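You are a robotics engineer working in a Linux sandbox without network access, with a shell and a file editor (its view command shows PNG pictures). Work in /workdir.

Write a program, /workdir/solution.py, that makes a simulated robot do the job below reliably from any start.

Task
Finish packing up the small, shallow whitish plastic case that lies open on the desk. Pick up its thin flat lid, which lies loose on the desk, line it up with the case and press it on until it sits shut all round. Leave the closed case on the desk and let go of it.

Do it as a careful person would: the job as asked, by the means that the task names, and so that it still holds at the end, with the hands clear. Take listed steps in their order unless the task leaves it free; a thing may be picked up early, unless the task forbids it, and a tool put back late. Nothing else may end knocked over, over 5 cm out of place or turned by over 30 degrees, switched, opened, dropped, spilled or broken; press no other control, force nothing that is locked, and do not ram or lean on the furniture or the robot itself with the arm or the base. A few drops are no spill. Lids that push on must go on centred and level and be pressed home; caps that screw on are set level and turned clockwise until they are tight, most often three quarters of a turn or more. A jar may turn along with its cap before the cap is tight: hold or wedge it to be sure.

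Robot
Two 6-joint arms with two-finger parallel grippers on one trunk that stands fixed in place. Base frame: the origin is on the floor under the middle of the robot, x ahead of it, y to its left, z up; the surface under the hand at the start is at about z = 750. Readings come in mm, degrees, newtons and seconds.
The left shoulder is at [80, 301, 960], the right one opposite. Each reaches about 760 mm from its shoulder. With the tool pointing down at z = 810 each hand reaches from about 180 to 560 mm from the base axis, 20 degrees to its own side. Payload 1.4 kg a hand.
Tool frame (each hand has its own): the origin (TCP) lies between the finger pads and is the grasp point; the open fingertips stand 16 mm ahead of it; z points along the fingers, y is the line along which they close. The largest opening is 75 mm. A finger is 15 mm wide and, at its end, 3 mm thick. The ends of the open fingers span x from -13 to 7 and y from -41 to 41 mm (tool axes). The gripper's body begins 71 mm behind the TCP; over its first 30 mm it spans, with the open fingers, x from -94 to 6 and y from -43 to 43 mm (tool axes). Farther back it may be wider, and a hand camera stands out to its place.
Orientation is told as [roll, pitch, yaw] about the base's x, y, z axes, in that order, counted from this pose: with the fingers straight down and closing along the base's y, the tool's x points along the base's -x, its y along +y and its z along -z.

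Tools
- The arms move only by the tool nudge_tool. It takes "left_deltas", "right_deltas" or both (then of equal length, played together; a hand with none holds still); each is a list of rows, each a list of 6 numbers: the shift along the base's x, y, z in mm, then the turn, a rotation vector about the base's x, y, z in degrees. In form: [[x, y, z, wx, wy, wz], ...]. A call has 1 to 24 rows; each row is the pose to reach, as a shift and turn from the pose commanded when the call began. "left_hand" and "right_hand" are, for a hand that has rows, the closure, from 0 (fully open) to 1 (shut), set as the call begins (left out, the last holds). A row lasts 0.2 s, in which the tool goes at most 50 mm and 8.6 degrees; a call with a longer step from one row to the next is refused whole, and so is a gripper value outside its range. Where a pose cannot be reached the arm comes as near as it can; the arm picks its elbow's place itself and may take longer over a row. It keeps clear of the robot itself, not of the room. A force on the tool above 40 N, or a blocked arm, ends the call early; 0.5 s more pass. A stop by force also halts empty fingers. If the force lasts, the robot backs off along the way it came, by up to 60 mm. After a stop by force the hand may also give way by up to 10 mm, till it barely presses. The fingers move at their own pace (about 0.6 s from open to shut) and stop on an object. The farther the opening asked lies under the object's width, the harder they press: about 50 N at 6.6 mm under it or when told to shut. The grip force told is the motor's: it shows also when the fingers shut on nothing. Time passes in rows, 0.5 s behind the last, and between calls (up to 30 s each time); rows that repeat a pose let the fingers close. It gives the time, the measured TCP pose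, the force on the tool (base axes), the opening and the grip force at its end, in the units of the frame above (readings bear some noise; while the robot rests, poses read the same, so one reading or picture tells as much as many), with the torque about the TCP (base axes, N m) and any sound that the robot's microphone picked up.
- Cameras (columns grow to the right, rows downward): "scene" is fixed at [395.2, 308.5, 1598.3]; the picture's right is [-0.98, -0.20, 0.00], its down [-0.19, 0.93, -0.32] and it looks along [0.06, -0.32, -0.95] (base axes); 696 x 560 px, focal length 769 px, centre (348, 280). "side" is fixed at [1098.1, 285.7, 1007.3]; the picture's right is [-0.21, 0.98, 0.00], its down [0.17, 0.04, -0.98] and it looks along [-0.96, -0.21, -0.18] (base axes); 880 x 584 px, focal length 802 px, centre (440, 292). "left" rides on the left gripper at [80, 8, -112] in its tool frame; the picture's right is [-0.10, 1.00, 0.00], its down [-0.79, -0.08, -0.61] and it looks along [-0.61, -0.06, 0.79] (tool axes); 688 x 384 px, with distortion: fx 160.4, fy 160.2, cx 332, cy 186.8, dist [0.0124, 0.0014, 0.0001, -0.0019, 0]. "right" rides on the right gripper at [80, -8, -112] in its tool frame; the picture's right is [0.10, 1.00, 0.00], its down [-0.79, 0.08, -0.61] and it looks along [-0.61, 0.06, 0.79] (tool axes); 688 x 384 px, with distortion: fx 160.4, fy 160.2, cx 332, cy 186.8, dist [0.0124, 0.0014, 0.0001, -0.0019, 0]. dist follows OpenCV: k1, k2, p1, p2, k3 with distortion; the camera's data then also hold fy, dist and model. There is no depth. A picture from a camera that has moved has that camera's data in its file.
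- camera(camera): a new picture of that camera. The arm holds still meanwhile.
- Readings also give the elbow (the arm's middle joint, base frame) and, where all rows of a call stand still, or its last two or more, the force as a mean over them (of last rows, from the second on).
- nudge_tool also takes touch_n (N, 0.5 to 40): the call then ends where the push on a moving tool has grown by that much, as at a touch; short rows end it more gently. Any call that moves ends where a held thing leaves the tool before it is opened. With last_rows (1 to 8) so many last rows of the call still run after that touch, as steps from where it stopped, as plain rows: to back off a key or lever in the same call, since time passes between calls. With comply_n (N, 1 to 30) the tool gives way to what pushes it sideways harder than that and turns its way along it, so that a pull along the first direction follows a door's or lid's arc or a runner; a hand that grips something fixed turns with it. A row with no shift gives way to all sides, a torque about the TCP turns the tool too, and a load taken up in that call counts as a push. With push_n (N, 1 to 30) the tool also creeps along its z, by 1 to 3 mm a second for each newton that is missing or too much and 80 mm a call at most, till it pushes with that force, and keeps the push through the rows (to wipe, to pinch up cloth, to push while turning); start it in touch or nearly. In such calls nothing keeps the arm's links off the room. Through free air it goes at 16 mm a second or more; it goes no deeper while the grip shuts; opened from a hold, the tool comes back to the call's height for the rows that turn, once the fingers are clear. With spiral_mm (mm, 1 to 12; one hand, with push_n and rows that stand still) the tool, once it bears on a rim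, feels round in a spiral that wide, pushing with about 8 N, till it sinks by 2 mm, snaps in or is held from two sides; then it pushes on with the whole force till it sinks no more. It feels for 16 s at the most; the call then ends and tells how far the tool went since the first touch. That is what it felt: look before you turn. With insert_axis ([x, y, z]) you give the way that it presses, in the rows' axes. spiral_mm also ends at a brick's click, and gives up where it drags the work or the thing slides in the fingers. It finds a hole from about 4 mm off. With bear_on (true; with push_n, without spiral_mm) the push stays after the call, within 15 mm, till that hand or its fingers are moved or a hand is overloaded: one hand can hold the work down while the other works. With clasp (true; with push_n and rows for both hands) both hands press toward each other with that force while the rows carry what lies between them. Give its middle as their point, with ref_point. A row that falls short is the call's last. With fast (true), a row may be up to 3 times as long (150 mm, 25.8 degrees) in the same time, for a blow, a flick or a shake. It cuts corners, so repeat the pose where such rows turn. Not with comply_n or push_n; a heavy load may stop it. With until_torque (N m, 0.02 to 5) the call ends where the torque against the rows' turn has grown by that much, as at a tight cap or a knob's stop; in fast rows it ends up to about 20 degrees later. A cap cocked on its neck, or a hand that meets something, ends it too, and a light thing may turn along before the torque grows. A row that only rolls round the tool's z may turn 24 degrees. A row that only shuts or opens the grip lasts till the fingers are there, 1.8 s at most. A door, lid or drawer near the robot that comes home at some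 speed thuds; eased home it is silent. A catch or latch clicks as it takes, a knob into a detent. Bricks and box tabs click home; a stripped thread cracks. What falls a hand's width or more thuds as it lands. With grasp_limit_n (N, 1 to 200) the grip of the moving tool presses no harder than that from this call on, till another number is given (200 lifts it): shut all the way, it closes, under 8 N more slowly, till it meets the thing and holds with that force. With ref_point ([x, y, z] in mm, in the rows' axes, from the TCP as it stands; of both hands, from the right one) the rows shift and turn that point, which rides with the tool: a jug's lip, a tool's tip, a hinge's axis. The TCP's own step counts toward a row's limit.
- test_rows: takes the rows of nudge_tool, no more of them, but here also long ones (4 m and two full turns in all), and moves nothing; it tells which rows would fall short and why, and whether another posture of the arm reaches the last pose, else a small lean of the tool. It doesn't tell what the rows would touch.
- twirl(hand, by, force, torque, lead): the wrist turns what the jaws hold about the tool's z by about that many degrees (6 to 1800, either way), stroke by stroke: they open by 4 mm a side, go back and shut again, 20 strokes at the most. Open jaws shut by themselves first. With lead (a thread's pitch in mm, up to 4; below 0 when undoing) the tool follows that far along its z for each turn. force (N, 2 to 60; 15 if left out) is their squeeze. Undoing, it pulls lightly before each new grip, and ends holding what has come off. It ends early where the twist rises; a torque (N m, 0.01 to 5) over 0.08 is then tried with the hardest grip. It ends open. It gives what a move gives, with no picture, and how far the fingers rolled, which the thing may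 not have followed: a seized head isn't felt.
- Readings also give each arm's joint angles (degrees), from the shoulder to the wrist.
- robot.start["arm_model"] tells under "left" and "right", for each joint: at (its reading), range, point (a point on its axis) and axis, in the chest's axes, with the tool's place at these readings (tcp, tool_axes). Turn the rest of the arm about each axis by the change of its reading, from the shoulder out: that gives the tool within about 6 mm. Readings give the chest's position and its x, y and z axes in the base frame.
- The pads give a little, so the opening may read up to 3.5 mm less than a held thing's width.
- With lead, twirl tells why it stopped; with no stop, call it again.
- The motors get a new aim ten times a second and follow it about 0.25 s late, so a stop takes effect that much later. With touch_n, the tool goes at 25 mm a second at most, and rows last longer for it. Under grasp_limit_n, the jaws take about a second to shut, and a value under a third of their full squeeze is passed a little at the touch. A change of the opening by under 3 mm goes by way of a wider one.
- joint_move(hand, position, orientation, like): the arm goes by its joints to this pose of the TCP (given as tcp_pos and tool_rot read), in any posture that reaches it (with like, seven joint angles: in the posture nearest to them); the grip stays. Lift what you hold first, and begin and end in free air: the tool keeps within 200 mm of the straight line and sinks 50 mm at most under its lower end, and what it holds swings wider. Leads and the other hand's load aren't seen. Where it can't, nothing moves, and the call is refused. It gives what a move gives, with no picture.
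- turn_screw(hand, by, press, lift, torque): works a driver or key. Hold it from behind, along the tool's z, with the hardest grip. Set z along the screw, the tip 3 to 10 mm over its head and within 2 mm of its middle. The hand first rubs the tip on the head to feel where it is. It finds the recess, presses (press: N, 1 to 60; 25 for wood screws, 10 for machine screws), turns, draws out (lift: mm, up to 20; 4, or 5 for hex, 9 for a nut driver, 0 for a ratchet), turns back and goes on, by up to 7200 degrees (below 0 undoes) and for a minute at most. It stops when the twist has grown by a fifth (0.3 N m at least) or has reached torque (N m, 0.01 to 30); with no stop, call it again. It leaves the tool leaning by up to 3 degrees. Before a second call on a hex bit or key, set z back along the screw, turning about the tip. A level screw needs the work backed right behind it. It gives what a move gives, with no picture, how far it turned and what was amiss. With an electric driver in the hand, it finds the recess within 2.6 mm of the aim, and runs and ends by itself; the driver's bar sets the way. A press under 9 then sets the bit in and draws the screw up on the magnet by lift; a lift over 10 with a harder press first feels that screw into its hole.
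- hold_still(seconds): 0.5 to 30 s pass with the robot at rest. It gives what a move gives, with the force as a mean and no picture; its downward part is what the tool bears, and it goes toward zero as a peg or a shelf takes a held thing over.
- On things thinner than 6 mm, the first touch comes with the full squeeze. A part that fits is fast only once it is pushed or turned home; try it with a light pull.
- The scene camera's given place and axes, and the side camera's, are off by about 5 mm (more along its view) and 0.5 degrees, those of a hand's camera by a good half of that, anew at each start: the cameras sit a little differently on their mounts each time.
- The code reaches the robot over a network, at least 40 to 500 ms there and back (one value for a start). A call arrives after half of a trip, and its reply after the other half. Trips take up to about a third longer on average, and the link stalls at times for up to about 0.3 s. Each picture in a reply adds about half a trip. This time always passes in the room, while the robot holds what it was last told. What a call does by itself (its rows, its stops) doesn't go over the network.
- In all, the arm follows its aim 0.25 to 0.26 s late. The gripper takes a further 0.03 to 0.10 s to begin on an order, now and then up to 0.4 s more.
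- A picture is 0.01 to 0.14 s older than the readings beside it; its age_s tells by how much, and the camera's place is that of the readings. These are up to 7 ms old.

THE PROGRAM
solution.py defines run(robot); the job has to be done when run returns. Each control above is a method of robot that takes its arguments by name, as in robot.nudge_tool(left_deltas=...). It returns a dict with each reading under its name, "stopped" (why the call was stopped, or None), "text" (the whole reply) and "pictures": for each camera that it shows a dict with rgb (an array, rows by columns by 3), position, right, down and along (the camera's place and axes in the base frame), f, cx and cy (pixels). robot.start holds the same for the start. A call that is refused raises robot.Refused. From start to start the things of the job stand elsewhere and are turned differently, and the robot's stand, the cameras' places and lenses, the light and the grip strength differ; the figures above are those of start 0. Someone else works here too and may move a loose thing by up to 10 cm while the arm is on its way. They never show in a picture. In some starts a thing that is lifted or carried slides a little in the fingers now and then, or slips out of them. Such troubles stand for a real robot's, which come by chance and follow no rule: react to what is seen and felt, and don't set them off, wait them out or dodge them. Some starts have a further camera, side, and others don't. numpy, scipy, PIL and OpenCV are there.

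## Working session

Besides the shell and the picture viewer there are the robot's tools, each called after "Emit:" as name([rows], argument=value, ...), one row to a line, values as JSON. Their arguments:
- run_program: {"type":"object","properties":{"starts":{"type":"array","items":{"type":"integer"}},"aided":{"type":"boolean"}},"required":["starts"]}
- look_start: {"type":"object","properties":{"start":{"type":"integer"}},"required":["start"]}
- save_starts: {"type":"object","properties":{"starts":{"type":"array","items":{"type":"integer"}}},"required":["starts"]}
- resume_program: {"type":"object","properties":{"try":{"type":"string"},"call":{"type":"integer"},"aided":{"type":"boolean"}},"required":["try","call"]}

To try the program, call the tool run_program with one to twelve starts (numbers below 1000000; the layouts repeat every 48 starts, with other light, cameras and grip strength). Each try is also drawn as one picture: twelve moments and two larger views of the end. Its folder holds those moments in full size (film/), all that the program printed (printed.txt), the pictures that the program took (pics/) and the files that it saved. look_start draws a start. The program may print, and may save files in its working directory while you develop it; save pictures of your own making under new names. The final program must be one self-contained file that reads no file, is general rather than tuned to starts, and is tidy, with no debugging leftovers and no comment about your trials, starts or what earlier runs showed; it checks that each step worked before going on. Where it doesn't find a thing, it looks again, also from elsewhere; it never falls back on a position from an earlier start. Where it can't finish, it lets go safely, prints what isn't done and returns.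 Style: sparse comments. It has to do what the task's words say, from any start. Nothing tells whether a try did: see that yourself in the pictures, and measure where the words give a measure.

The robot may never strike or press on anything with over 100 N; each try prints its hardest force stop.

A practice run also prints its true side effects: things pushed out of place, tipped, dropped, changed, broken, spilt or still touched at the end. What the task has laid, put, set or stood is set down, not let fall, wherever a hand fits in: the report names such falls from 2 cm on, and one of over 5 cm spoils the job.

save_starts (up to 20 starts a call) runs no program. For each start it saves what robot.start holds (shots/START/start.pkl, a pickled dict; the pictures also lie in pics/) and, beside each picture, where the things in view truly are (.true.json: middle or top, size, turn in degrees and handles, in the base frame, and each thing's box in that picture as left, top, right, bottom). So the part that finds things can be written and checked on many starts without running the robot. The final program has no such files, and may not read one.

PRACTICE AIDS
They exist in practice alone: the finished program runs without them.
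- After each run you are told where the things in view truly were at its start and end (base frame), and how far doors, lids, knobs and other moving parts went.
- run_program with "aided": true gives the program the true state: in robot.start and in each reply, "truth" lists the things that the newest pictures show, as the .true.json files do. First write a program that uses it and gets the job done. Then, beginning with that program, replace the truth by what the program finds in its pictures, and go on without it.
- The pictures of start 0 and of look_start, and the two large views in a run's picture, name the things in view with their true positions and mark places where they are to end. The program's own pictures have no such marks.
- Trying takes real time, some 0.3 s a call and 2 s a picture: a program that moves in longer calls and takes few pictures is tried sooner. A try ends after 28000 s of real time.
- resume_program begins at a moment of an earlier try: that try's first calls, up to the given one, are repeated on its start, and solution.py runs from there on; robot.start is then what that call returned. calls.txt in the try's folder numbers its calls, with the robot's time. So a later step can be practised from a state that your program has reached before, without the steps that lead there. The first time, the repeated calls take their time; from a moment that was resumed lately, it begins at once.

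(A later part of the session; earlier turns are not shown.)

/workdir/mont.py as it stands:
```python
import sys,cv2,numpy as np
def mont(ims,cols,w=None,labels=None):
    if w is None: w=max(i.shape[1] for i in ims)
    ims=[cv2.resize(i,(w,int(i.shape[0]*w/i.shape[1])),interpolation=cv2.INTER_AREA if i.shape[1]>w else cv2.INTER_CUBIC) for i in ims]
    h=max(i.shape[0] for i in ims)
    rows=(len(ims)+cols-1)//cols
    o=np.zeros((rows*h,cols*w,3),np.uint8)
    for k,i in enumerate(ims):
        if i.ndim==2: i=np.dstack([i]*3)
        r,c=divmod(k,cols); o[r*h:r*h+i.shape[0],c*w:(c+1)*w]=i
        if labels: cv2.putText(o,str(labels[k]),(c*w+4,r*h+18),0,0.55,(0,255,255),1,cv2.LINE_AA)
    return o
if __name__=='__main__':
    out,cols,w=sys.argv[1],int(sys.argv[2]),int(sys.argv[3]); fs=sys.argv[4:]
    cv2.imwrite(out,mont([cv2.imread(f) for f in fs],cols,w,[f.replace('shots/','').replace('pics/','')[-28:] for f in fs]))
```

```bash
cd /workdir; cat > show.py <<'E'
import pickle,json,glob,sys,os
import numpy as np
for s in sorted(map(int,os.listdir('shots'))):
    if len(sys.argv)>1 and s<int(sys.argv[1]): continue
    d=pickle.load(open(f'shots/{s}/start.pkl','rb'))
    th={}
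    for f in glob.glob(f'shots/{s}/pics/*.true.json'):
        for t in json.load(open(f))['things']: th[t['name']]=t
    o=f"{s:3d} n{len(d['pictures'])} "
    for n in ('small plastic case','plastic case lid'):
        t=th[n]; c=np.array(t['centre'][:2]); o+=f"| {c.astype(int)} y{t['yaw']:.0f} z{t['foot_top_z'][0]:.0f} "
        for a,b in (('L',(60,300)),('R',(60,-300))):
            v=c-b; o+=f"{a}{np.hypot(*v):.0f}/{(t['yaw']-np.degrees(np.arctan2(v[1],v[0]))+90)%180-90:.0f} "
    print(o)
E
python3 show.py
```

```text
  0 n4 | [579 220] y57 z750 L525/66 R735/12 | [509 -14] y-135 z750 L548/80 R532/13 
  1 n4 | [684  20] y-49 z750 L684/-25 R701/-76 | [438 -85] y-135 z750 L540/-89 R435/15 
  2 n4 | [659 148] y75 z750 L618/89 R748/38 | [474 -49] y-135 z750 L541/85 R484/14 
  3 n4 | [610  42] y-137 z750 L608/68 R648/11 | [474 -49] y-135 z750 L541/85 R484/14 
  4 n4 | [644  98] y109 z750 L618/-52 R707/75 | [438 -85] y-135 z750 L540/-89 R435/15 
  5 n4 | [588  18] y133 z750 L599/-19 R616/-78 | [474 -49] y-135 z750 L541/85 R484/14 
  6 n4 | [589 171] y151 z750 L545/-15 R708/-71 | [474 -49] y-135 z750 L541/85 R484/14 
  7 n4 | [718  52] y66 z750 L703/87 R746/38 | [474 -49] y-135 z750 L541/85 R484/14 
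  8 n4 | [602 115] y89 z750 L573/-72 R683/52 | [474  21] y-135 z750 L499/79 R524/7 
  9 n4 | [678 217] y-71 z750 L624/-63 R806/69 | [509 -14] y-135 z750 L548/80 R532/13 
 10 n4 | [635 -23] y144 z750 L660/-7 R638/-62 | [544 -49] y-135 z750 L597/81 R545/18 
 11 n4 | [547 -62] y45 z750 L607/82 R542/19 | [474 -49] y-135 z750 L541/85 R484/14 
 12 n4 | [605 -10] y153 z750 L627/3 R617/-55 | [438 -14] y-135 z750 L491/85 R474/8 
 13 n4 | [663 -60] y10 z750 L702/41 R649/-12 | [509 -85] y-135 z750 L591/86 R498/19 
 14 n4 | [549 185] y-164 z750 L502/29 R689/-29 | [509 -14] y-135 z750 L548/80 R532/13 
 15 n4 | [635  30] y-41 z750 L635/-16 R663/-71 | [509 -14] y-135 z750 L548/80 R532/13 
 16 n4 | [660  33] y162 z750 L657/6 R686/-47 | [474 -49] y-135 z750 L541/85 R484/14 
 17 n4 | [619  57] y-105 z750 L610/-82 R663/42 | [509 -14] y-135 z750 L548/80 R532/13 
 18 n4 | [660  59] y20 z750 L647/42 R699/-11 | [474 -49] y-135 z750 L541/85 R484/14 
 19 n4 | [593 156] y60 z750 L552/75 R701/19 | [438 -85] y-135 z750 L540/-89 R435/15 
 20 n4 | [680 -76] y-135 z750 L725/76 R659/25 | [ 474 -120] y-135 z750 L590/-90 R451/22 
 21 n4 | [605 269] y8 z750 L546/11 R788/-38 | [474  21] y-135 z750 L499/79 R524/7 
 22 n4 | [468 218] y-126 z750 L416/65 R659/2 | [438 -14] y-135 z750 L491/85 R474/8 
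 23 n4 | [558 113] y61 z750 L532/82 R647/21 | [438 -85] y-135 z750 L540/-89 R435/15 
 24 n4 | [682 137] y98 z750 L643/-67 R760/63 | [509 -14] y-135 z750 L548/80 R532/13 
 25 n4 | [513  47] y156 z750 L519/5 R571/-61 | [474 -49] y-135 z750 L541/85 R484/14 
 26 n4 | [735  99] y98 z750 L704/-65 R784/67 | [509 -14] y-135 z750 L548/80 R532/13 
 27 n4 | [533 259] y109 z750 L475/-66 R732/59 | [474  21] y-135 z750 L499/79 R524/7 
 28 n4 | [547  91] y152 z750 L530/-5 R625/-67 | [509 -85] y-135 z750 L591/86 R498/19 
 29 n4 | [735  58] y-106 z750 L717/-86 R764/46 | [509 -14] y-135 z750 L548/80 R532/13 
 30 n4 | [696  83] y26 z750 L672/45 R742/-5 | [509 -85] y-135 z750 L591/86 R498/19 
 31 n4 | [747 171] y10 z750 L699/21 R833/-24 | [544 -49] y-135 z750 L597/81 R545/18 
 32 n4 | [629  -3] y78 z750 L645/-74 R642/50 | [474 -49] y-135 z750 L541/85 R484/14 
 33 n4 | [560 133] y-69 z750 L527/-51 R661/70 | [474 -49] y-135 z750 L541/85 R484/14 
 34 n4 | [714  37] y-141 z750 L705/61 R736/12 | [509 -14] y-135 z750 L548/80 R532/13 
 35 n4 | [602 134] y147 z750 L567/-16 R694/-72 | [474  21] y-135 z750 L499/79 R524/7 
 36 n4 | [519 107] y-165 z750 L498/38 R613/-27 | [509 -85] y-135 z750 L591/86 R498/19 
 37 n4 | [532 -14] y168 z750 L567/22 R552/-43 | [438 -85] y-135 z750 L540/-89 R435/15 
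```

```bash
cd /workdir; cat > kin.py <<'E'
import numpy as np,pickle
from scipy.spatial.transform import Rotation as Rot
from scipy.optimize import least_squares
R0=np.diag([-1.,1,-1])
class Kin:
    def __init__(s,start,hand):
        m=start['arm_model'][hand]; idx=[i for i,a in enumerate(m['axis']) if np.linalg.norm(a)>.5]
        s.idx=idx
        C=np.array(start['chest axes']).T; c=np.array(start['chest position'])
        s.q0=np.array(m['at'])[idx]; s.lim=np.array(m['range'])[idx]
        s.pt=np.array(m['point'])[idx]@C.T+c; s.ax=np.array(m['axis'])[idx]@C.T; s.ax/=np.linalg.norm(s.ax,axis=1)[:,None]
        s.p=C@np.array(m['tcp'])+c; s.R=Rot.from_matrix(C@np.array(m['tool_axes']).T).as_matrix()
    def fk(s,q):
        R=np.eye(3);t=np.zeros(3);A=[];P=[]
        for a,p,d in zip(s.ax,s.pt,np.radians(q-s.q0)):
            A.append(R@a);P.append(R@p+t)
            r=Rot.from_rotvec(a*d).as_matrix(); t=t+R@(p-r@p); R=R@r
        return R@s.p+t,R@s.R,np.array(A),np.array(P)
    def ik(s,p,R,q=None):
        q=s.q0.copy() if q is None else q.copy()
        for i in range(100):
            pp,RR,A,P=s.fk(q)
            e=np.r_[p-pp,200*Rot.from_matrix(R@RR.T).as_rotvec()]
            if np.linalg.norm(e)<.05:break
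            J=np.vstack([np.cross(A,pp-P).T,200*A.T])
            dq=np.degrees(np.linalg.solve(J.T@J+25*np.eye(6),J.T@e)); dq*=min(1,15/np.abs(dq).max())
            q=np.clip(q+dq,s.lim[:,0],s.lim[:,1])
        return q,np.linalg.norm(e)
def pose(az,tilt,roll=0):
    return Rot.from_euler('z',az,degrees=True).as_matrix()@Rot.from_euler('y',-tilt,degrees=True).as_matrix()@Rot.from_euler('z',roll,degrees=True).as_matrix()@R0
if __name__=='__main__':
    d=pickle.load(open('shots/0/start.pkl','rb')); k=Kin(d,'left')
    def maxr(az,tilt,roll,z=752):
        R=pose(az,tilt,roll); lo,hi=380,800; qq=None
        while hi-lo>1:
            r=(lo+hi)/2; p=np.array([60+r,300,z])-R@[0,0,16]
            q,e=k.ik(p,R)
            if e<.5: lo=r;qq=q
            else: hi=r
        return lo,qq
    for tilt in (0,10,20,25,30,35,40,45,50):
        print(tilt,[int(maxr(az,tilt,0)[0]) for az in (0,15,30,45,60,90)],np.round(maxr(0,tilt,0)[1]),'roll90',[int(maxr(0,tilt,r)[0]) for r in (45,90,115)])
E
python3 kin.py
```

```text
0 [490, 491, 495, 502, 511, 532] [ 0. 85. 14. 82. 90.  0.] roll90 [502, 532, 551]
10 [535, 535, 535, 535, 535, 534] [ 0. 84. 14. 72. 90.  0.] roll90 [547, 577, 596]
20 [580, 579, 574, 567, 557, 532] [ 0. 85. 14. 61. 90.  0.] roll90 [592, 621, 640]
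25 [603, 600, 594, 582, 567, 530] [ 0. 85. 14. 56. 90.  0.] roll90 [614, 642, 659]
30 [625, 621, 612, 597, 576, 527] [ 0. 86. 14. 50. 90.  0.] roll90 [635, 663, 679]
35 [646, 643, 631, 612, 586, 524] [ 0. 87. 14. 44. 90.  0.] roll90 [656, 681, 697]
40 [667, 663, 649, 626, 595, 519] [ 0. 88. 14. 38. 90.  0.] roll90 [676, 699, 713]
45 [686, 681, 666, 640, 603, 512] [ 0. 90. 14. 32. 90.  0.] roll90 [695, 715, 727]
50 [704, 699, 681, 653, 612, 503] [ 0. 91. 14. 25. 90.  0.] roll90 [711, 729, 740]
```

```bash
cd /workdir; cat > lib0.py <<'E'
import numpy as np, pickle, os, json
from scipy.spatial.transform import Rotation as Rot
R0=np.diag([-1.,1,-1])
def rz(a): return Rot.from_euler('z',a,degrees=True).as_matrix()
def pose(az,tilt,roll=0):
    return rz(az)@Rot.from_euler('y',-tilt,degrees=True).as_matrix()@rz(roll)@R0
def rv(R): return np.degrees(Rot.from_matrix(R).as_rotvec())
def mat(w): return Rot.from_rotvec(np.radians(w)).as_matrix()
LOG=[]
class Arm:
    def __init__(s,robot,hand):
        s.r=robot;s.h=hand;s.take(robot.start);s.cp,s.cR=s.p.copy(),s.R.copy()
    def take(s,o):
        s.o=o;s.p=np.array(o[s.h+'_tcp_pos']);s.R=Rot.from_euler('xyz',o[s.h+'_tool_rot'],degrees=True).as_matrix()@R0
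        s.f=np.array(o[s.h+'_force'])
    def go(s,p,R=None,step=30,hold=0,grip=None,tag='',**kw):
        R=s.cR if R is None else R
        d=np.array(p)-s.cp;w=rv(R@s.cR.T)
        n=int(max(1,np.ceil(max(np.linalg.norm(d)/step,np.linalg.norm(w)/7))))
        rows=[list(map(float,np.r_[d,w]*min(1,(i+1)/n))) for i in range(n+hold)]
        a={s.h+'_deltas':rows}
        if grip is not None:a[s.h+'_hand']=grip
        o=s.r.nudge_tool(**a,**kw);s.take(o);s.cp=np.array(p,float);s.cR=R
        print(tag,'t',o['time'],'cmd',s.cp.round(1),'err',(s.p-s.cp).round(1),rv(s.R@R.T).round(1),'F',s.f,'op',o[s.h+'_opening'],o[s.h+'_grip_force'],o['stopped'],list(o['pictures']))
        return o
    def shot(s,cam=None,tag=''):
        o=s.r.camera(camera=cam or s.h);LOG.append((tag,cam or s.h,s.p,s.R,o));return o
def save():
    pickle.dump(LOG,open('log.pkl','wb'))
def truth(o,name):
    for t in o['truth'] if isinstance(o['truth'],list) else o['truth']['things']:
        if t['name']==name:return t
E
cat > e1.py <<'E'
def run(robot):
    print(os.getcwd(),os.listdir('.'),os.path.exists('/workdir/kin.py'))
    print(robot.start['truth'])
    lid=truth(robot.start,'plastic case lid')
    a=Arm(robot,'right');R=pose(45,25)
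    c=np.array(lid['centre'])
    tip=R@[0,0,16]
    o=a.go(np.r_[c[:2],830]-tip,R,hold=2)
    print(o['text']); print(o.keys())
    o=a.shot(); print(o['text']); print(o.keys())
    a.go(np.r_[c[:2],790]-tip,R,hold=2,grip=.3);a.shot();a.shot('side');a.shot('scene')
    p=a.cp.copy()
    for ax in range(3):
        for d in (1,2,3,4,6,8,6,4,2,0,-2,-4,-2,0):
            a.go(p+np.eye(3)[ax]*d,hold=1)
    o=robot.hold_still(seconds=3);a.take(o);print(a.p-a.cp)
    a.go(a.cp,hold=4,grip=1);a.shot();a.shot('side')
    a.go(a.cp,hold=4,grip=0);a.shot();a.shot('side')
    save()
E
cat lib0.py e1.py > solution.py
```

```text
(no output)
```

Emit:
run_program(starts=[0], aided=true)

```text
start 0: the program ran to its end; ended at 57 s after 55 calls; force stops 0; side effects: none; picture: runs/003_start0/film.png
truly, at the start (base frame, mm): small plastic case middle [579.0, 220.0, 756.0], turned 57.0 degrees; plastic case lid middle [509.0, -14.0, 752.0], turned -135.0 degrees; pen middle [608.0, -184.0, 755.0], turned -65.0 degrees; stubby screwdriver middle [665.0, -113.0, 766.0], turned -25.0 degrees
truly, at the end (base frame, mm): small plastic case middle [579.0, 220.0, 756.0], turned 57.0 degrees; plastic case lid middle [509.0, -14.0, 752.0], turned -135.0 degrees; stubby screwdriver middle [665.0, -113.0, 766.0], turned -25.0 degrees; pen middle [608.0, -184.0, 755.0], turned -65.0 degrees; menu key middle [759.0, -222.0, 775.0], slid to -0.0 (shut 0.0, open 4.0); right control key middle [744.0, -241.0, 775.0], slid to -0.0 (shut 0.0, open 4.0); function key middle [773.0, -203.0, 775.0], slid to -0.0 (shut 0.0, open 4.0); right alt key middle [788.0, -185.0, 775.0], slid to -0.0 (shut 0.0, open 4.0); right shift key middle [768.0, -241.0, 776.0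], slid to -0.0 (shut 0.0, open 4.0); slash key middle [790.0, -213.0, 775.0], slid to -0.0 (shut 0.0, open 4.0); space key middle [832.0, -128.0, 775.0], slid to -0.0 (shut 0.0, open 4.0); full stop key middle [801.0, -198.0, 775.0], slid to -0.0 (shut 0.0, open 4.0); comma key middle [813.0, -183.0, 775.0], slid to -0.0 (shut 0.0, open 4.0); m key middle [825.0, -168.0, 775.0], slid to -0.0 (shut 0.0, open 4.0); n key middle [836.0, -153.0, 775.0], slid to -0.0 (shut 0.0, open 4.0); enter key middle [780.0, -257.0, 776.0], slid to -0.0 (shut 0.0, open 4.0)
truly, parts that move: menu key slides from 0 (shut) to 4 (open) mm: -0 at the start, -0 to -0 on the way, -0 at the end; function key slides from 0 (shut) to 4 (open) mm: -0 at the start, -0 to -0 on the way, -0 at the end; right control key slides from 0 (shut) to 4 (open) mm: -0 at the start, -0 to -0 on the way, -0 at the end; right alt key slides from 0 (shut) to 4 (open) mm: -0 at the start, -0 to -0 on the way, -0 at the end; right shift key slides from 0 (shut) to 4 (open) mm: -0 at the start, -0 to -0 on the way, -0 at the end; slash key slides from 0 (shut) to 4 (open) mm: -0 at the start, -0 to -0 on the way, -0 at the end; space key slides from 0 (shut) to 4 (open) mm: -0 at the start, -0 to -0 on the way, -0 at the end; full stop key slides from 0 (shut) to 4 (open) mm: -0 at the start, -0 to -0 on the way, -0 at the end
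4.8 804.5] err [1.4 0.5 2.7] [ 0.  -0.4 -0.1] F [-1.7 -1.7  0. ] op 53.3 0.1 None []
 t 29.0 cmd [504.2 -16.8 804.5] err [1.8 1.7 2.6] [ 0.  -0.4 -0.2] F [ 1.1  1.7 -0.2] op 53.3 0.0 None []
 t 30.0 cmd [504.2 -18.8 804.5] err [1.  1.6 1.1] [-0.2 -0.2 -0.3] F [2.5 2.3 0.9] op 53.3 0.0 None []
 t 31.1 cmd [504.2 -20.8 804.5] err [1.  1.9 0.3] [-0.3 -0.1 -0.4] F [1.5 0.7 0. ] op 53.3 0.0 None []
 t 32.1 cmd [504.2 -22.8 804.5] err [ 0.4  1.6 -2. ] [-0.5  0.2 -0.5] F [ 3.   2.5 -0.6] op 53.3 0.1 None []
 t 33.1 cmd [504.2 -20.8 804.5] err [ 0.1 -0.  -2. ] [-0.5  0.2 -0.4] F [0.4 0.7 0.7] op 53.3 0.1 None []
 t 34.1 cmd [504.2 -18.8 804.5] err [-0.4 -1.5 -2.2] [-0.5  0.2 -0.4] F [-2.1  0.1 -1.3] op 53.3 0.1 None []
 t 35.2 cmd [504.2 -18.8 805.5] err [-0.4 -1.5 -3.1] [-0.5  0.2 -0.4] F [ 1.   0.  -0.3] op 53.3 0.1 None []
 t 36.2 cmd [504.2 -18.8 806.5] err [-0.4 -1.5 -4. ] [-0.5  0.2 -0.4] F [ 0.5  0.5 -0.8] op 53.3 0.1 None []
 t 37.2 cmd [504.2 -18.8 807.5] err [-0.5 -1.5 -4.9] [-0.5  0.2 -0.4] F [-1.6 -0.7 -1. ] op 53.3 0.1 None []
 t 38.3 cmd [504.2 -18.8 808.5] err [-1.3 -1.8 -5.7] [-0.6  0.3 -0.3] F [-1.4 -0.2 -1.5] op 53.3 0.1 None []
 t 39.3 cmd [504.2 -18.8 810.5] err [-1.5 -1.6 -7. ] [-0.6  0.5 -0.2] F [-1.7 -1.2 -2. ] op 53.3 0.1 None []
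 t 40.4 cmd [504.2 -18.8 812.5] err [-1.5 -2.  -8.5] [-0.6  0.5 -0.3] F [ 0.3  0.6 -1.7] op 53.3 0.1 None []
 t 41.4 cmd [504.2 -18.8 810.5] err [-1.4 -1.4 -6.3] [-0.6  0.5 -0.2] F [ 2.3  1.4 -0.5] op 53.3 0.1 None []
 t 42.4 cmd [504.2 -18.8 808.5] err [-1.1 -1.9 -4.4] [-0.6  0.5 -0.3] F [ 1.2 -0.3 -0.8] op 53.3 0.1 None []
 t 43.5 cmd [504.2 -18.8 806.5] err [-0.7 -1.1 -2.2] [-0.5  0.2 -0.3] F [ 3.2  1.9 -0.5] op 53.3 0.0 None []
 t 44.5 cmd [504.2 -18.8 804.5] err [-0.3 -0.9 -0.3] [-0.4  0.2 -0.3] F [ 2.5  2.7 -0.3] op 53.3 0.0 None []
 t 45.5 cmd [504.2 -18.8 802.5] err [-0.  -0.7  1.5] [-0.4  0.  -0.3] F [2.6 2.4 0.4] op 53.3 0.0 None []
 t 46.6 cmd [504.2 -18.8 800.5] err [ 0.5 -0.4  2.4] [-0.3 -0.1 -0.3] F [ 2.7  1.6 -0.4] op 53.3 0.0 None []
 t 47.6 cmd [504.2 -18.8 802.5] err [ 0.8 -0.8  0.4] [-0.3 -0.1 -0.3] F [ 0.1 -0.2  0.3] op 53.3 0.1 None []
 t 48.7 cmd [504.2 -18.8 804.5] err [ 0.5 -0.8 -1.5] [-0.3 -0.1 -0.3] F [ 0.  -0.1 -0.7] op 53.3 0.1 None []
[ 0.58137982 -0.71862018 -1.50092459]
 t 54.3 cmd [504.2 -18.8 804.5] err [ 0.2 -0.3 -1.4] [-0.1  0.1 -0. ] F [ 0.6  0.1 -0.9] op 0.0 34.4 None []
 t 56.8 cmd [504.2 -18.8 804.5] err [-0.  -0.7 -1.5] [-0.1  0.1 -0. ] F [-2.  -0.9 -1.6] op 75.2 0.1 None []
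```

```bash
cd /workdir; ls -R runs/003_start0 | head -60; head -c 6500 runs/003_start0/printed.txt | cut -c1-400
```

```text
runs/003_start0:
calls.txt
film
film.png
log.pkl
pics
printed.txt
solution.py

runs/003_start0/film:
00_0s.png
01_5s.png
02_10s.png
03_15s.png
04_21s.png
05_26s.png
06_31s.png
07_36s.png
08_41s.png
09_47s.png
10_52s.png
11_57s.png

runs/003_start0/pics:
000_left.json
000_left.png
000_right.json
000_right.png
000_scene.json
000_scene.png
000_side.json
000_side.png
002_right.json
002_right.png
004_right.json
004_right.png
005_side.json
005_side.png
006_scene.json
006_scene.png
060_right.json
060_right.png
061_side.json
061_side.png
063_right.json
063_right.png
064_side.json
064_side.png
/workdir/runs/003_start0 ['.link', 'solution.py', 'printed.txt', 'pics'] True
[{'name': 'small plastic case', 'centre': [579.0, 220.0, 756.0], 'size': [56.0, 34.0, 12.0], 'yaw': 57.0, 'tilt': 0, 'foot_top_z': [750.0, 762.0]}, {'name': 'plastic case lid', 'centre': [509.0, -14.0, 752.0], 'size': [60.0, 36.0, 5.0], 'yaw': -135.0, 'tilt': 0, 'foot_top_z': [750.0, 755.0]}, {'name': 'pen', 'centre': [608.0, -184.0, 755.0], 'size': [142.0, 12.0, 10.0], 'yaw': -65.0, 'tilt': 0, 'f
 t 2.7 cmd [504.2 -18.8 844.5] err [-0.5  1.8  2.6] [-0.1 -0.3 -0.3] F [-6.9 -3.  -1.1] op 75.0 0.1 None []
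time: 2.7
left_tcp_pos: [398.9, 324.0, 918.2]
left_tool_rot: [0.0, 0.0, -0.5]
left_force: [-0.6, -0.4, 0.4]
left_mean force: [0.33, -0.25, 0.56]
left_ft_torque: [-0.02, 0.0, 0.01]
left_opening: 74.7
left_grip_force: 0.0
left_joint angles: [-3.5, 25.7, 0.0, 87.1, 67.2, 90.0, -4.1]
left_elbow: [194.6, 306.5, 1196.8]
right_tcp_pos: [503.7, -17.0, 847.1]
right_tool_rot: [-0.3, -25.1, 44.8]
right_force: [-6.9, -3.0, -1.1]
right_mean force: [-5.16, -2.19, 0.16]
right_ft_torque: [0.02, -0.06, -0.07]
right_opening: 75.0
right_grip_force: 0.1
right_joint angles: [31.8, 48.7, 0.0, 66.7, 40.1, 84.8, -11.8]
right_elbow: [244.9, -186.8, 1131.7]
right joints allow a turn about the tool's z of: [130.0, -100.0]
chest position: [-0.0, 0.1, 960.0]
chest axes: [[1.0, 0.0, 0.0], [0.0, 1.0, 0.0], [0.0, 0.0, 1.0]]
dict_keys(['stopped', 'text', 'time', 'left_tcp_pos', 'left_tool_rot', 'left_force', 'left_mean force', 'left_ft_torque', 'left_opening', 'left_grip_force', 'left_joint angles', 'left_elbow', 'right_tcp_pos', 'right_tool_rot', 'right_force', 'right_mean force', 'right_ft_torque', 'right_opening', 'right_grip_force', 'right_joint angles', 'right_elbow', "right joints allow a turn about the tool's z
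taken
dict_keys(['stopped', 'text', 'taken', 'truth', 'pictures'])
 t 4.3 cmd [504.2 -18.8 804.5] err [1.8 2.7 8.1] [ 0.  -0.7 -0.1] F [ 0.2 -0.9  2.3] op 53.3 0.0 None []
 t 6.0 cmd [505.2 -18.8 804.5] err [0.8 2.6 8. ] [ 0.  -0.7 -0.1] F [-0.2  0.2  1.3] op 53.3 0.0 None []
 t 7.0 cmd [506.2 -18.8 804.5] err [-0.3  1.8  6.8] [-0.  -0.6 -0.2] F [-0.6  0.   2.4] op 53.3 0.0 None []
 t 8.1 cmd [507.2 -18.8 804.5] err [-1.6  1.4  4.7] [-0.1 -0.4 -0.2] F [-3.8 -1.8  1. ] op 53.3 0.1 None []
 t 9.1 cmd [508.2 -18.8 804.5] err [-1.4  1.3  3.2] [-0.2 -0.3 -0.3] F [-6.1 -2.6  0.9] op 53.3 0.0 None []
 t 10.2 cmd [510.2 -18.8 804.5] err [-1.   0.8  3.3] [-0.1 -0.5 -0.4] F [-5.5 -3.2  0.4] op 53.3 0.0 None []
 t 11.2 cmd [512.2 -18.8 804.5] err [-0.8  1.4  3.8] [-0.  -0.6 -0.4] F [-5.2 -2.4  0.1] op 53.3 0.0 None []
 t 12.2 cmd [510.2 -18.8 804.5] err [0.7 1.4 3.3] [-0.1 -0.5 -0.4] F [2.7 1.  0.6] op 53.3 0.0 None []
 t 13.3 cmd [508.2 -18.8 804.5] err [-0.2  0.1  0.4] [-0.4 -0.1 -0.4] F [3.1 1.7 0. ] op 53.3 0.0 None []
 t 14.3 cmd [506.2 -18.8 804.5] err [-1.3 -1.5 -3.4] [-0.6  0.4 -0.4] F [2.6 3.2 0.1] op 53.3 0.0 None []
 t 15.3 cmd [504.2 -18.8 804.5] err [-1.5 -1.7 -5.3] [-0.8  0.5 -0.3] F [ 4.7  2.5 -1.3] op 53.3 0.0 None []
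 t 16.4 cmd [502.2 -18.8 804.5] err [-1.3 -2.7 -7.3] [-0.8  0.6 -0.2] F [ 5.4  2.3 -0.5] op 53.3 0.1 None []
 t 17.5 cmd [500.2 -18.8 804.5] err [-1.2 -3.1 -7.4] [-0.8  0.7 -0.2] F [ 5.2  2.6 -1.8] op 53.3 0.1 None []
 t 18.5 cmd [502.2 -18.8 804.5] err [-2.8 -3.6 -7.5] [-0.8  0.7 -0.2] F [-1.1  0.6 -1.3] op 53.3 0.0 None []
 t 19.6 cmd [504.2 -18.8 804.5] err [-2.1 -2.7 -5.1] [-0.6  0.4 -0.3] F [-2.1 -2.3 -0.4] op 53.3 0.0 None []
 t 20.7 cmd [504.2 -17.8 804.5] err [-0.9 -2.4 -3.3] [-0.5  0.1 -0.2] F [-3.1 -1.8 -1.1] op 53.3 0.1 None []
 t 21.7 cmd [504.2 -16.8 804.5] err [-1.1 -2.9 -3.2] [-0.5  0.1 -0.2] F [-2.3 -2.1 -0.7] op 53.3 0.0 None []
 t 22.8 cmd [504.2 -15.8 804.5] err [-1.4 -3.3 -3. ] [-0.5  0.1 -0.2] F [-2.3 -2.4 -0.9] op 53.3 0.0 None []
 t 23.8 cmd [504.2 -14.8 804.5] err [ 0.5 -2.7 -0.6] [-0.3 -0.3 -0.2] F [-2.7 -2.8 -0.2] op 53.3 0.0 None []
 t 24.8 cmd [504.2 -12.8 804.5] err [-0.  -1.5  1.3] [-0.1 -0.3 -0. ] F [-2.4 -1.4  0. ] op 53.3 0.2 None []
 t 25.9 cmd [504.2 -10.8 804.5] err [ 0.6 -2.4  2.8] [ 0.  -0.4 -0. ] F [-4.3 -3.   0.3] op 53.3 0.0 None []
 t 26.9 cmd [504.2 -12.8 804.5] err [ 0.7 -0.6  2.8] [ 0.  -0.4 -0. ] F [-3.4 -1.9  0.8] op 53.3 0.1 None []
 t 27.9 cmd [504.2 -14.8 804.5] err [1.4 0.5 2.7] [ 0.  -0.4 -0.1] F [-1.7 -1.7  0. ] op 53.3 0.1 None []
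 t 29.0 cmd [504.2 -16.8 804.5] err [1.8 1.7 2.6] [ 0.  -0.4 -0.2] F [ 1.1  1.7 -0.2] op 53.3 0.0 None []
 t 30.0 cmd [504.2 -18.8 804.5] err [1.  1.6 1.1] [-0.2 -0.2 -0.3] F [2.5 2.3 0.9] op 53.3 0.0 None []
 t 31.1 cmd [504.2 -20.8 804.5] err [1.  1.9 0.3] [-0.3 -0.1 -0.4] F [1.5 0.7 0. ] op 53.3 0.0 None []
 t 32.1 cmd [504.2 -22.8 804.5] err [ 0.4  1.6 -2. ] [-0.5  0.2 -0.5] F [ 3.   2.5 -0.6] op 53.3 0.1 None []
 t 33.1 cmd [504.2 -20.8 804.5] err [ 0.1 -0.  -2. ] [-0.5  0.2 -0.4] F [0.4 0.7 0.7] op 53.3 0.1 None []
 t 34.1 cmd [504.2 -18.8 804.5] err [-0.4 -1.5 -2.2] [-0.5  0.2 -0.4] F [-2.1  0.1 -1.3] op 53.3 0.1 None []
 t 35.2 cmd [504.2 -18.8 805.5] err [-0.4 -1.5 -3.1] [-0.5  0.2 -0.4] F [ 1.   0.  -0.3] op 53.3 0.1 None []
 t 36.2 cmd [504.2 -18.8 806.5] err [-0.4 -1.5 -4. ] [-0.5  0.2 -0.4] F [ 0.5  0.5 -0.8] op 53.3 0.1 None []
 t 37.2 cmd [504.2 -18.8 807.5] err [-0.5 -1.5 -4.9] [-0.5  0.2 -0.4] F [-1.6 -0.7 -1. ] op 53.3 0.1 None []
 t 38.3 cmd [504.2 -18.8 808.5] err [-1.3 -1.8 -5.7] [-0.6  0.3 -0.3] F [-1.4 -0.2 -1.5] op 53.3 0.1 None []
 t 39.3 cmd [504.2 -18.8 810.5] err [-1.5 -1.6 -7. ] [-0.6  0.5 -0.2] F [-1.7 -1.2 -2. ] op 53.3 0.1 None []
 t 40.4 cmd [504.2 -18.8 812.5] err [-1.5 -2.  -8.5] [-0.6  0.5 -0.3] F [ 0.3  0.6 -1.7] op 53.3 0.1 None []
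 t 41.4 cmd [504.2 -18.8 810.5] err [-1.4 -1.4 -6.3] [-0.6  0.5 -0.2] F [ 2.3  1.4 -0.5] op 53.3 0.1 None []
 t 42.4 cmd [504.2 -18.8 808.5] err [-1.1 -1.9 -4.4] [-0.6  0.5 -0.3] F [ 1.2 -0.3 -0.8] op 53.3 0.1 None []
 t 43.5 cmd [504.2 -18.8 806.5] err [-0.7 -1.1 -2.2] [-0.5  0.2 -0.3] F [ 3.2  1.9 -0.5] op 53.3 0.0 None []
 t 44.5 cmd [504.2 -18.8 804.5] err [-0.3 -0.9 -0.3] [-0.4  0.2 -0.3] F [ 2.5  2.7 -0.3] op 53.3 0.0 None []
 t 45.5 cmd [504.2 -18.8 802.5] err [-0.  -0.7  1.5] [-0.4  0.  -0.3] F [2.6 2.4 0.4] op 53.3 0.0 None []
 t 46.6 cmd [504.2 -18.8 800.5] err [ 0.5 -0.4  2.4] [-
```

View /workdir/runs/003_start0/film.png

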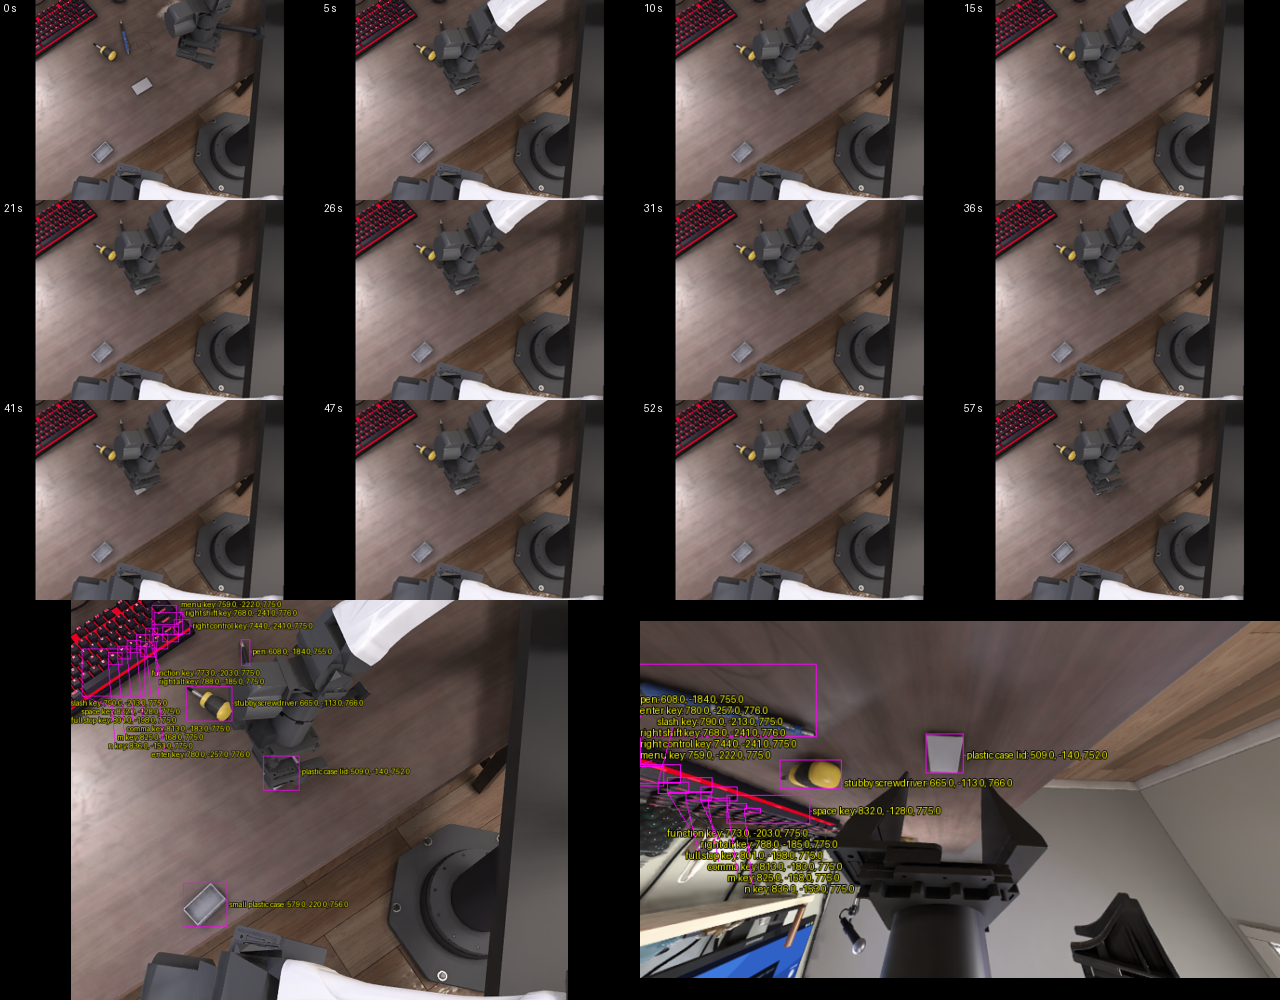

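```bash
cd /workdir; python3 - <<'E'
import cv2
from mont import mont
p='runs/003_start0/pics/'
a=[cv2.imread(p+f)[80:300,190:480] for f in ('004_right.png','060_right.png','063_right.png')]
b=[cv2.imread(p+f)[260:480,110:400] for f in ('005_side.png','061_side.png','064_side.png')]
cv2.imwrite('v/c.png',mont(a+b,3,640))
E
```

```text
(no output)
```

View /workdir/v/c.png

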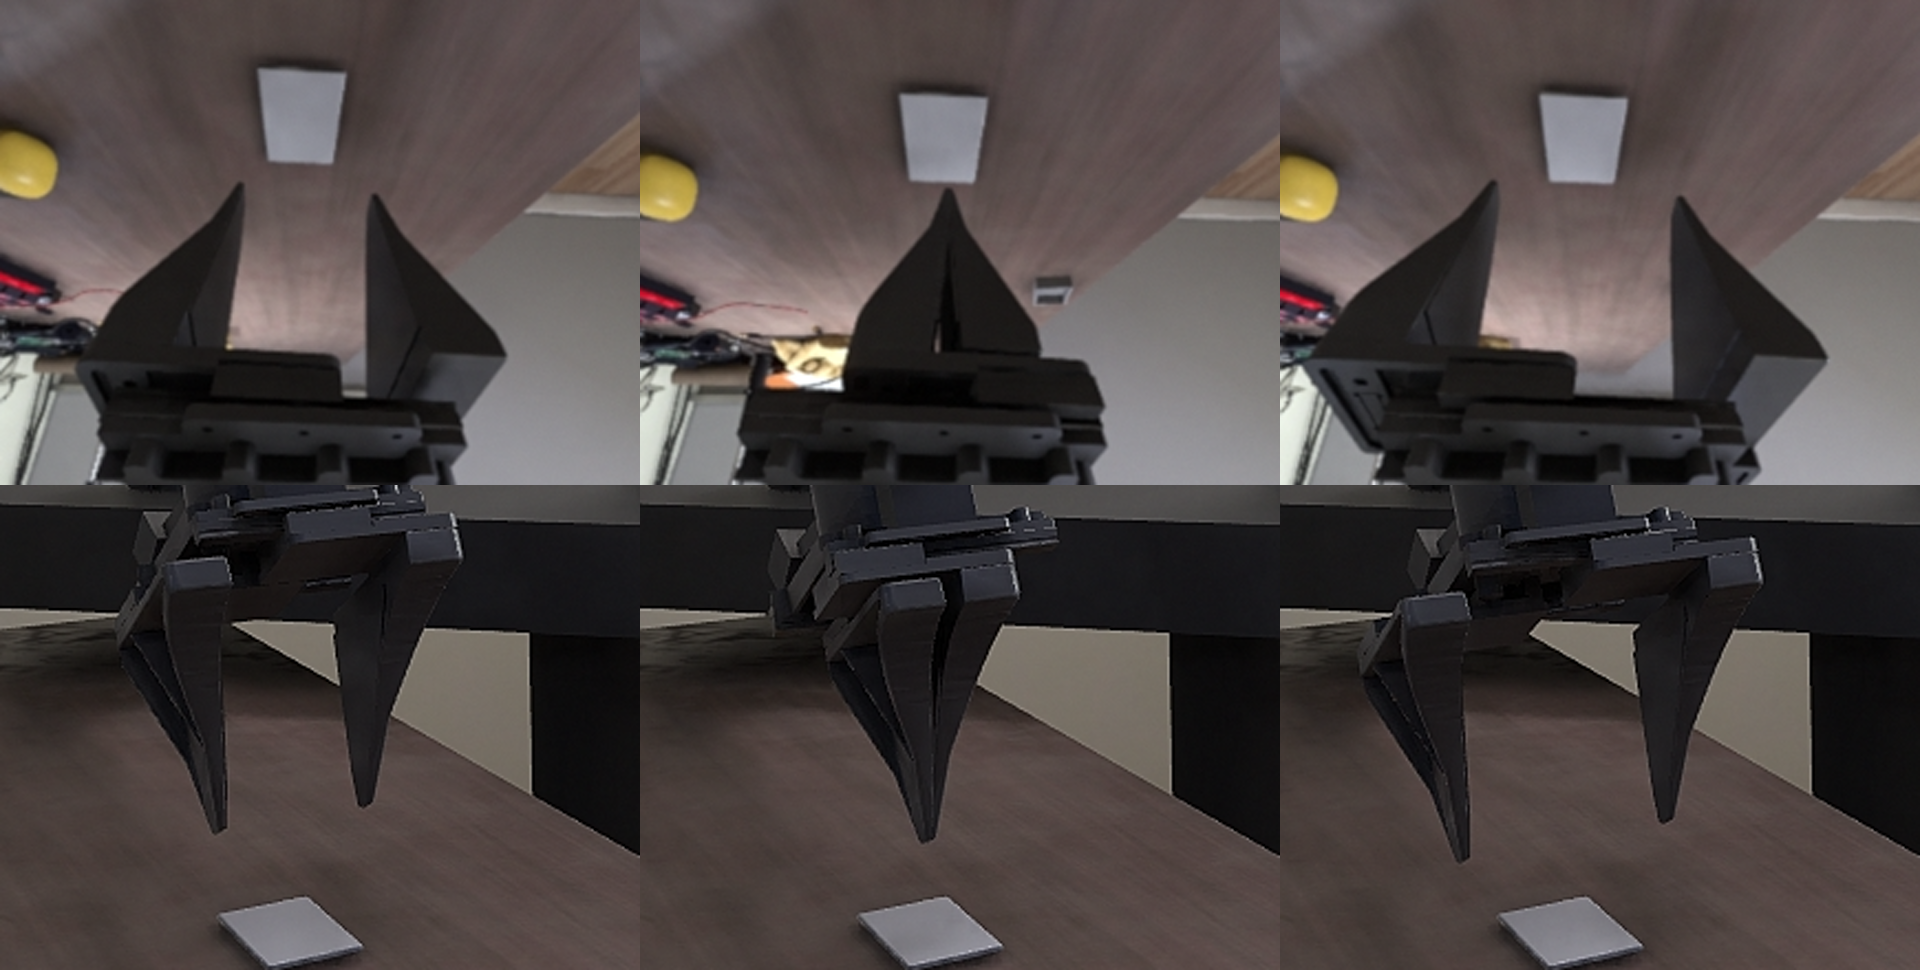

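```bash
cd /workdir
cat > vis0.py <<'E'
import numpy as np, cv2
from scipy.ndimage import map_coordinates
from scipy.optimize import least_squares
from scipy.spatial.transform import Rotation as Rot
class View:
    def __init__(s,pic):
        s.rgb=pic['rgb'];s.c=np.array(pic['position'],float)
        s.R=Rot.from_matrix(np.array([pic['right'],pic['down'],pic['along']]).T).as_matrix()
        s.f=np.array([pic['f'],pic.get('fy',pic['f'])]);s.pp=np.array([pic['cx'],pic['cy']])
        s.dist=np.array(pic.get('dist',np.zeros(5)),float)
        s.g=s.rgb.astype(np.float32).mean(2)
    def proj(s,P):
        q=(np.asarray(P)-s.c)@s.R;z=np.maximum(q[...,2],1e-3);x=q[...,0]/z;y=q[...,1]/z
        k1,k2,p1,p2,k3=s.dist;r=x*x+y*y;k=1+r*(k1+r*(k2+r*k3))
        return np.stack([x*k+2*p1*x*y+p2*(r+2*x*x),y*k+p1*(r+2*y*y)+2*p2*x*y],-1)*s.f+s.pp
    def ray(s,uv):
        K=np.array([[s.f[0],0,s.pp[0]],[0,s.f[1],s.pp[1]],[0,0,1]])
        n=cv2.undistortPoints(np.array(uv,float).reshape(-1,1,2),K,s.dist).reshape(-1,2)
        return np.c_[n,np.ones(len(n))]@s.R.T
    def onz(s,uv,z):
        d=s.ray(uv);return s.c+d*((z-s.c[2])/d[:,2])[:,None]
def rect(L,W,z=0): return np.array([[L,W,z*2],[-L,W,z*2],[-L,-W,z*2],[L,-W,z*2]])/2
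def rz(a): return Rot.from_euler('z',a,degrees=True).as_matrix()
def blob_lid(v,p,R):
    u=v.proj(p);g=v.rgb.astype(float);w=g.min(2)-.5*(g.max(2)-g.min(2))
    best=None;C=v.proj(rect(60,36)@R.T+p);A=cv2.contourArea(C.astype(np.float32))
    for th in range(40,220,8):
        n,l,st,ce=cv2.connectedComponentsWithStats((w>th).astype(np.uint8))
        for i in range(1,n):
            if .6*A<st[i,4]<1.5*A and np.hypot(*(ce[i]-u))<50:
                pts=np.argwhere(l==i)[:,::-1];hull=cv2.contourArea(cv2.convexHull(pts))
                sc=st[i,4]/hull-.2*abs(np.log(st[i,4]/A))
                if best is None or sc>best[0]:best=(sc,ce[i])
    return v.onz(best[1]+u-C.mean(0),p[2])[0]
def fit_lid(v,p,R,L=60,W=36,skip=None):
    C=rect(L,W);t=np.linspace(.08,.92,24)[:,None]
    P=np.concatenate([C[i]*(1-t)+C[(i+1)%4]*t for i in range(4)])
    N=np.repeat([[0,1,0],[-1,0,0],[0,-1,0],[1,0,0]],24,0)*1.;T=np.cross([0,0,1],N)
    if skip is not None:
        k=~skip(P);P,N,T=P[k],N[k],T[k]
    for rng in (6,4,3,2,1.5,1.5):
        u=v.proj(P@R.T+p);tt=v.proj((P+T)@R.T+p)-u;n=np.c_[tt[:,1],-tt[:,0]];n/=np.linalg.norm(n,axis=1)[:,None]
        n*=np.sign(((v.proj((P+N)@R.T+p)-u)*n).sum(1))[:,None]
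        s=np.arange(-rng-.5,rng+.51,.1);q=u[:,None]+s[None,:,None]*n[:,None]
        I=map_coordinates(v.g,[q[...,1],q[...,0]],order=3);d=I[:,:-10]-I[:,10:];k=d.argmax(1)
        m=u+s[k+5][:,None]*n
        def res(x):
            return ((v.proj(P@(Rot.from_rotvec(x[3:]).as_matrix()@R).T+p+x[:3])-m)*n).sum(1)
        r=least_squares(res,np.zeros(6),loss='soft_l1',f_scale=.3,x_scale=[1,1,1,.03,.03,.03])
        p=p+r.x[:3];R=Rot.from_rotvec(r.x[3:]).as_matrix()@R
    return p,R,np.std(r.fun)
E
python3 - <<'E'
import pickle
from vis0 import *
for tag,cam,p,R,o in pickle.load(open('runs/003_start0/log.pkl','rb')):
    v=View(o['pictures'][cam]);p0=np.array([509,-14,755.]);RR=rz(45)
    p1=blob_lid(v,p0,RR)
    a,b,e=fit_lid(v,p1,RR)
    print(cam,p,(a-p0).round(1),np.degrees(Rot.from_matrix(b@RR.T).as_rotvec()).round(1),round(e,2), (R.T@(v.c-p)).round(1))
E
```

```text
right [503.7 -17.  847.1] [ 8.7 -3.3 -2. ] [-2.3 -0.6  2.3] 0.11 [  80.5   -7.3 -111.3]
right [506.  -16.1 812.6] [ 7.8 -2.  -1.9] [-1.8 -0.6  2.3] 0.1 [  81.1   -7.  -111.2]
side [506.  -16.1 812.6] [-3.9 -0.8 -7.5] [-0.3  0.2  0.5] 0.17 [-654.  -205.5   98. ]Traceback (most recent call last):
  File "<stdin>", line 5, in <module>
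  File "/workdir/vis0.py", line 34, in blob_lid
    return v.onz(best[1]+u-C.mean(0),p[2])[0]
                 ~~~~^^^
TypeError: 'NoneType' object is not subscriptable
```

```bash
cd /workdir; cat > e2.py <<'E'
import sys; sys.path.insert(0,'/workdir')
from kin import Kin
def run(robot):
    lid=truth(robot.start,'plastic case lid')
    a=Arm(robot,'right');R=pose(45,25);k=Kin(robot.start,'right')
    c=np.array(lid['centre'])
    tip=R@[0,0,16]
    a.go(np.r_[c[:2],830]-tip,R,hold=2)
    a.go(np.r_[c[:2],800]-tip,R,hold=2)
    q0,_=k.ik(a.cp,R)
    rec=[]
    seq=list(np.arange(0,1.51,.15))+list(np.arange(1.35,-1.51,-.15))+list(np.arange(-1.35,1.51,.15))
    for i,d in enumerate(seq):
        q=q0+d*np.array([1,1,1,1,1.5,1.5])
        p,RR,_,_=k.fk(q)
        o=a.go(p,RR,hold=1)
        qm,_=k.ik(a.p,a.R,q)
        rec.append((q,qm,np.array(o['right_joint angles'])[k.idx]))
        if i%2==0 and i>=10: a.shot(tag=str(i))
    pickle.dump(rec,open('rec.pkl','wb'))
    save()
E
cat lib0.py e2.py > solution.py
```

```text
(no output)
```

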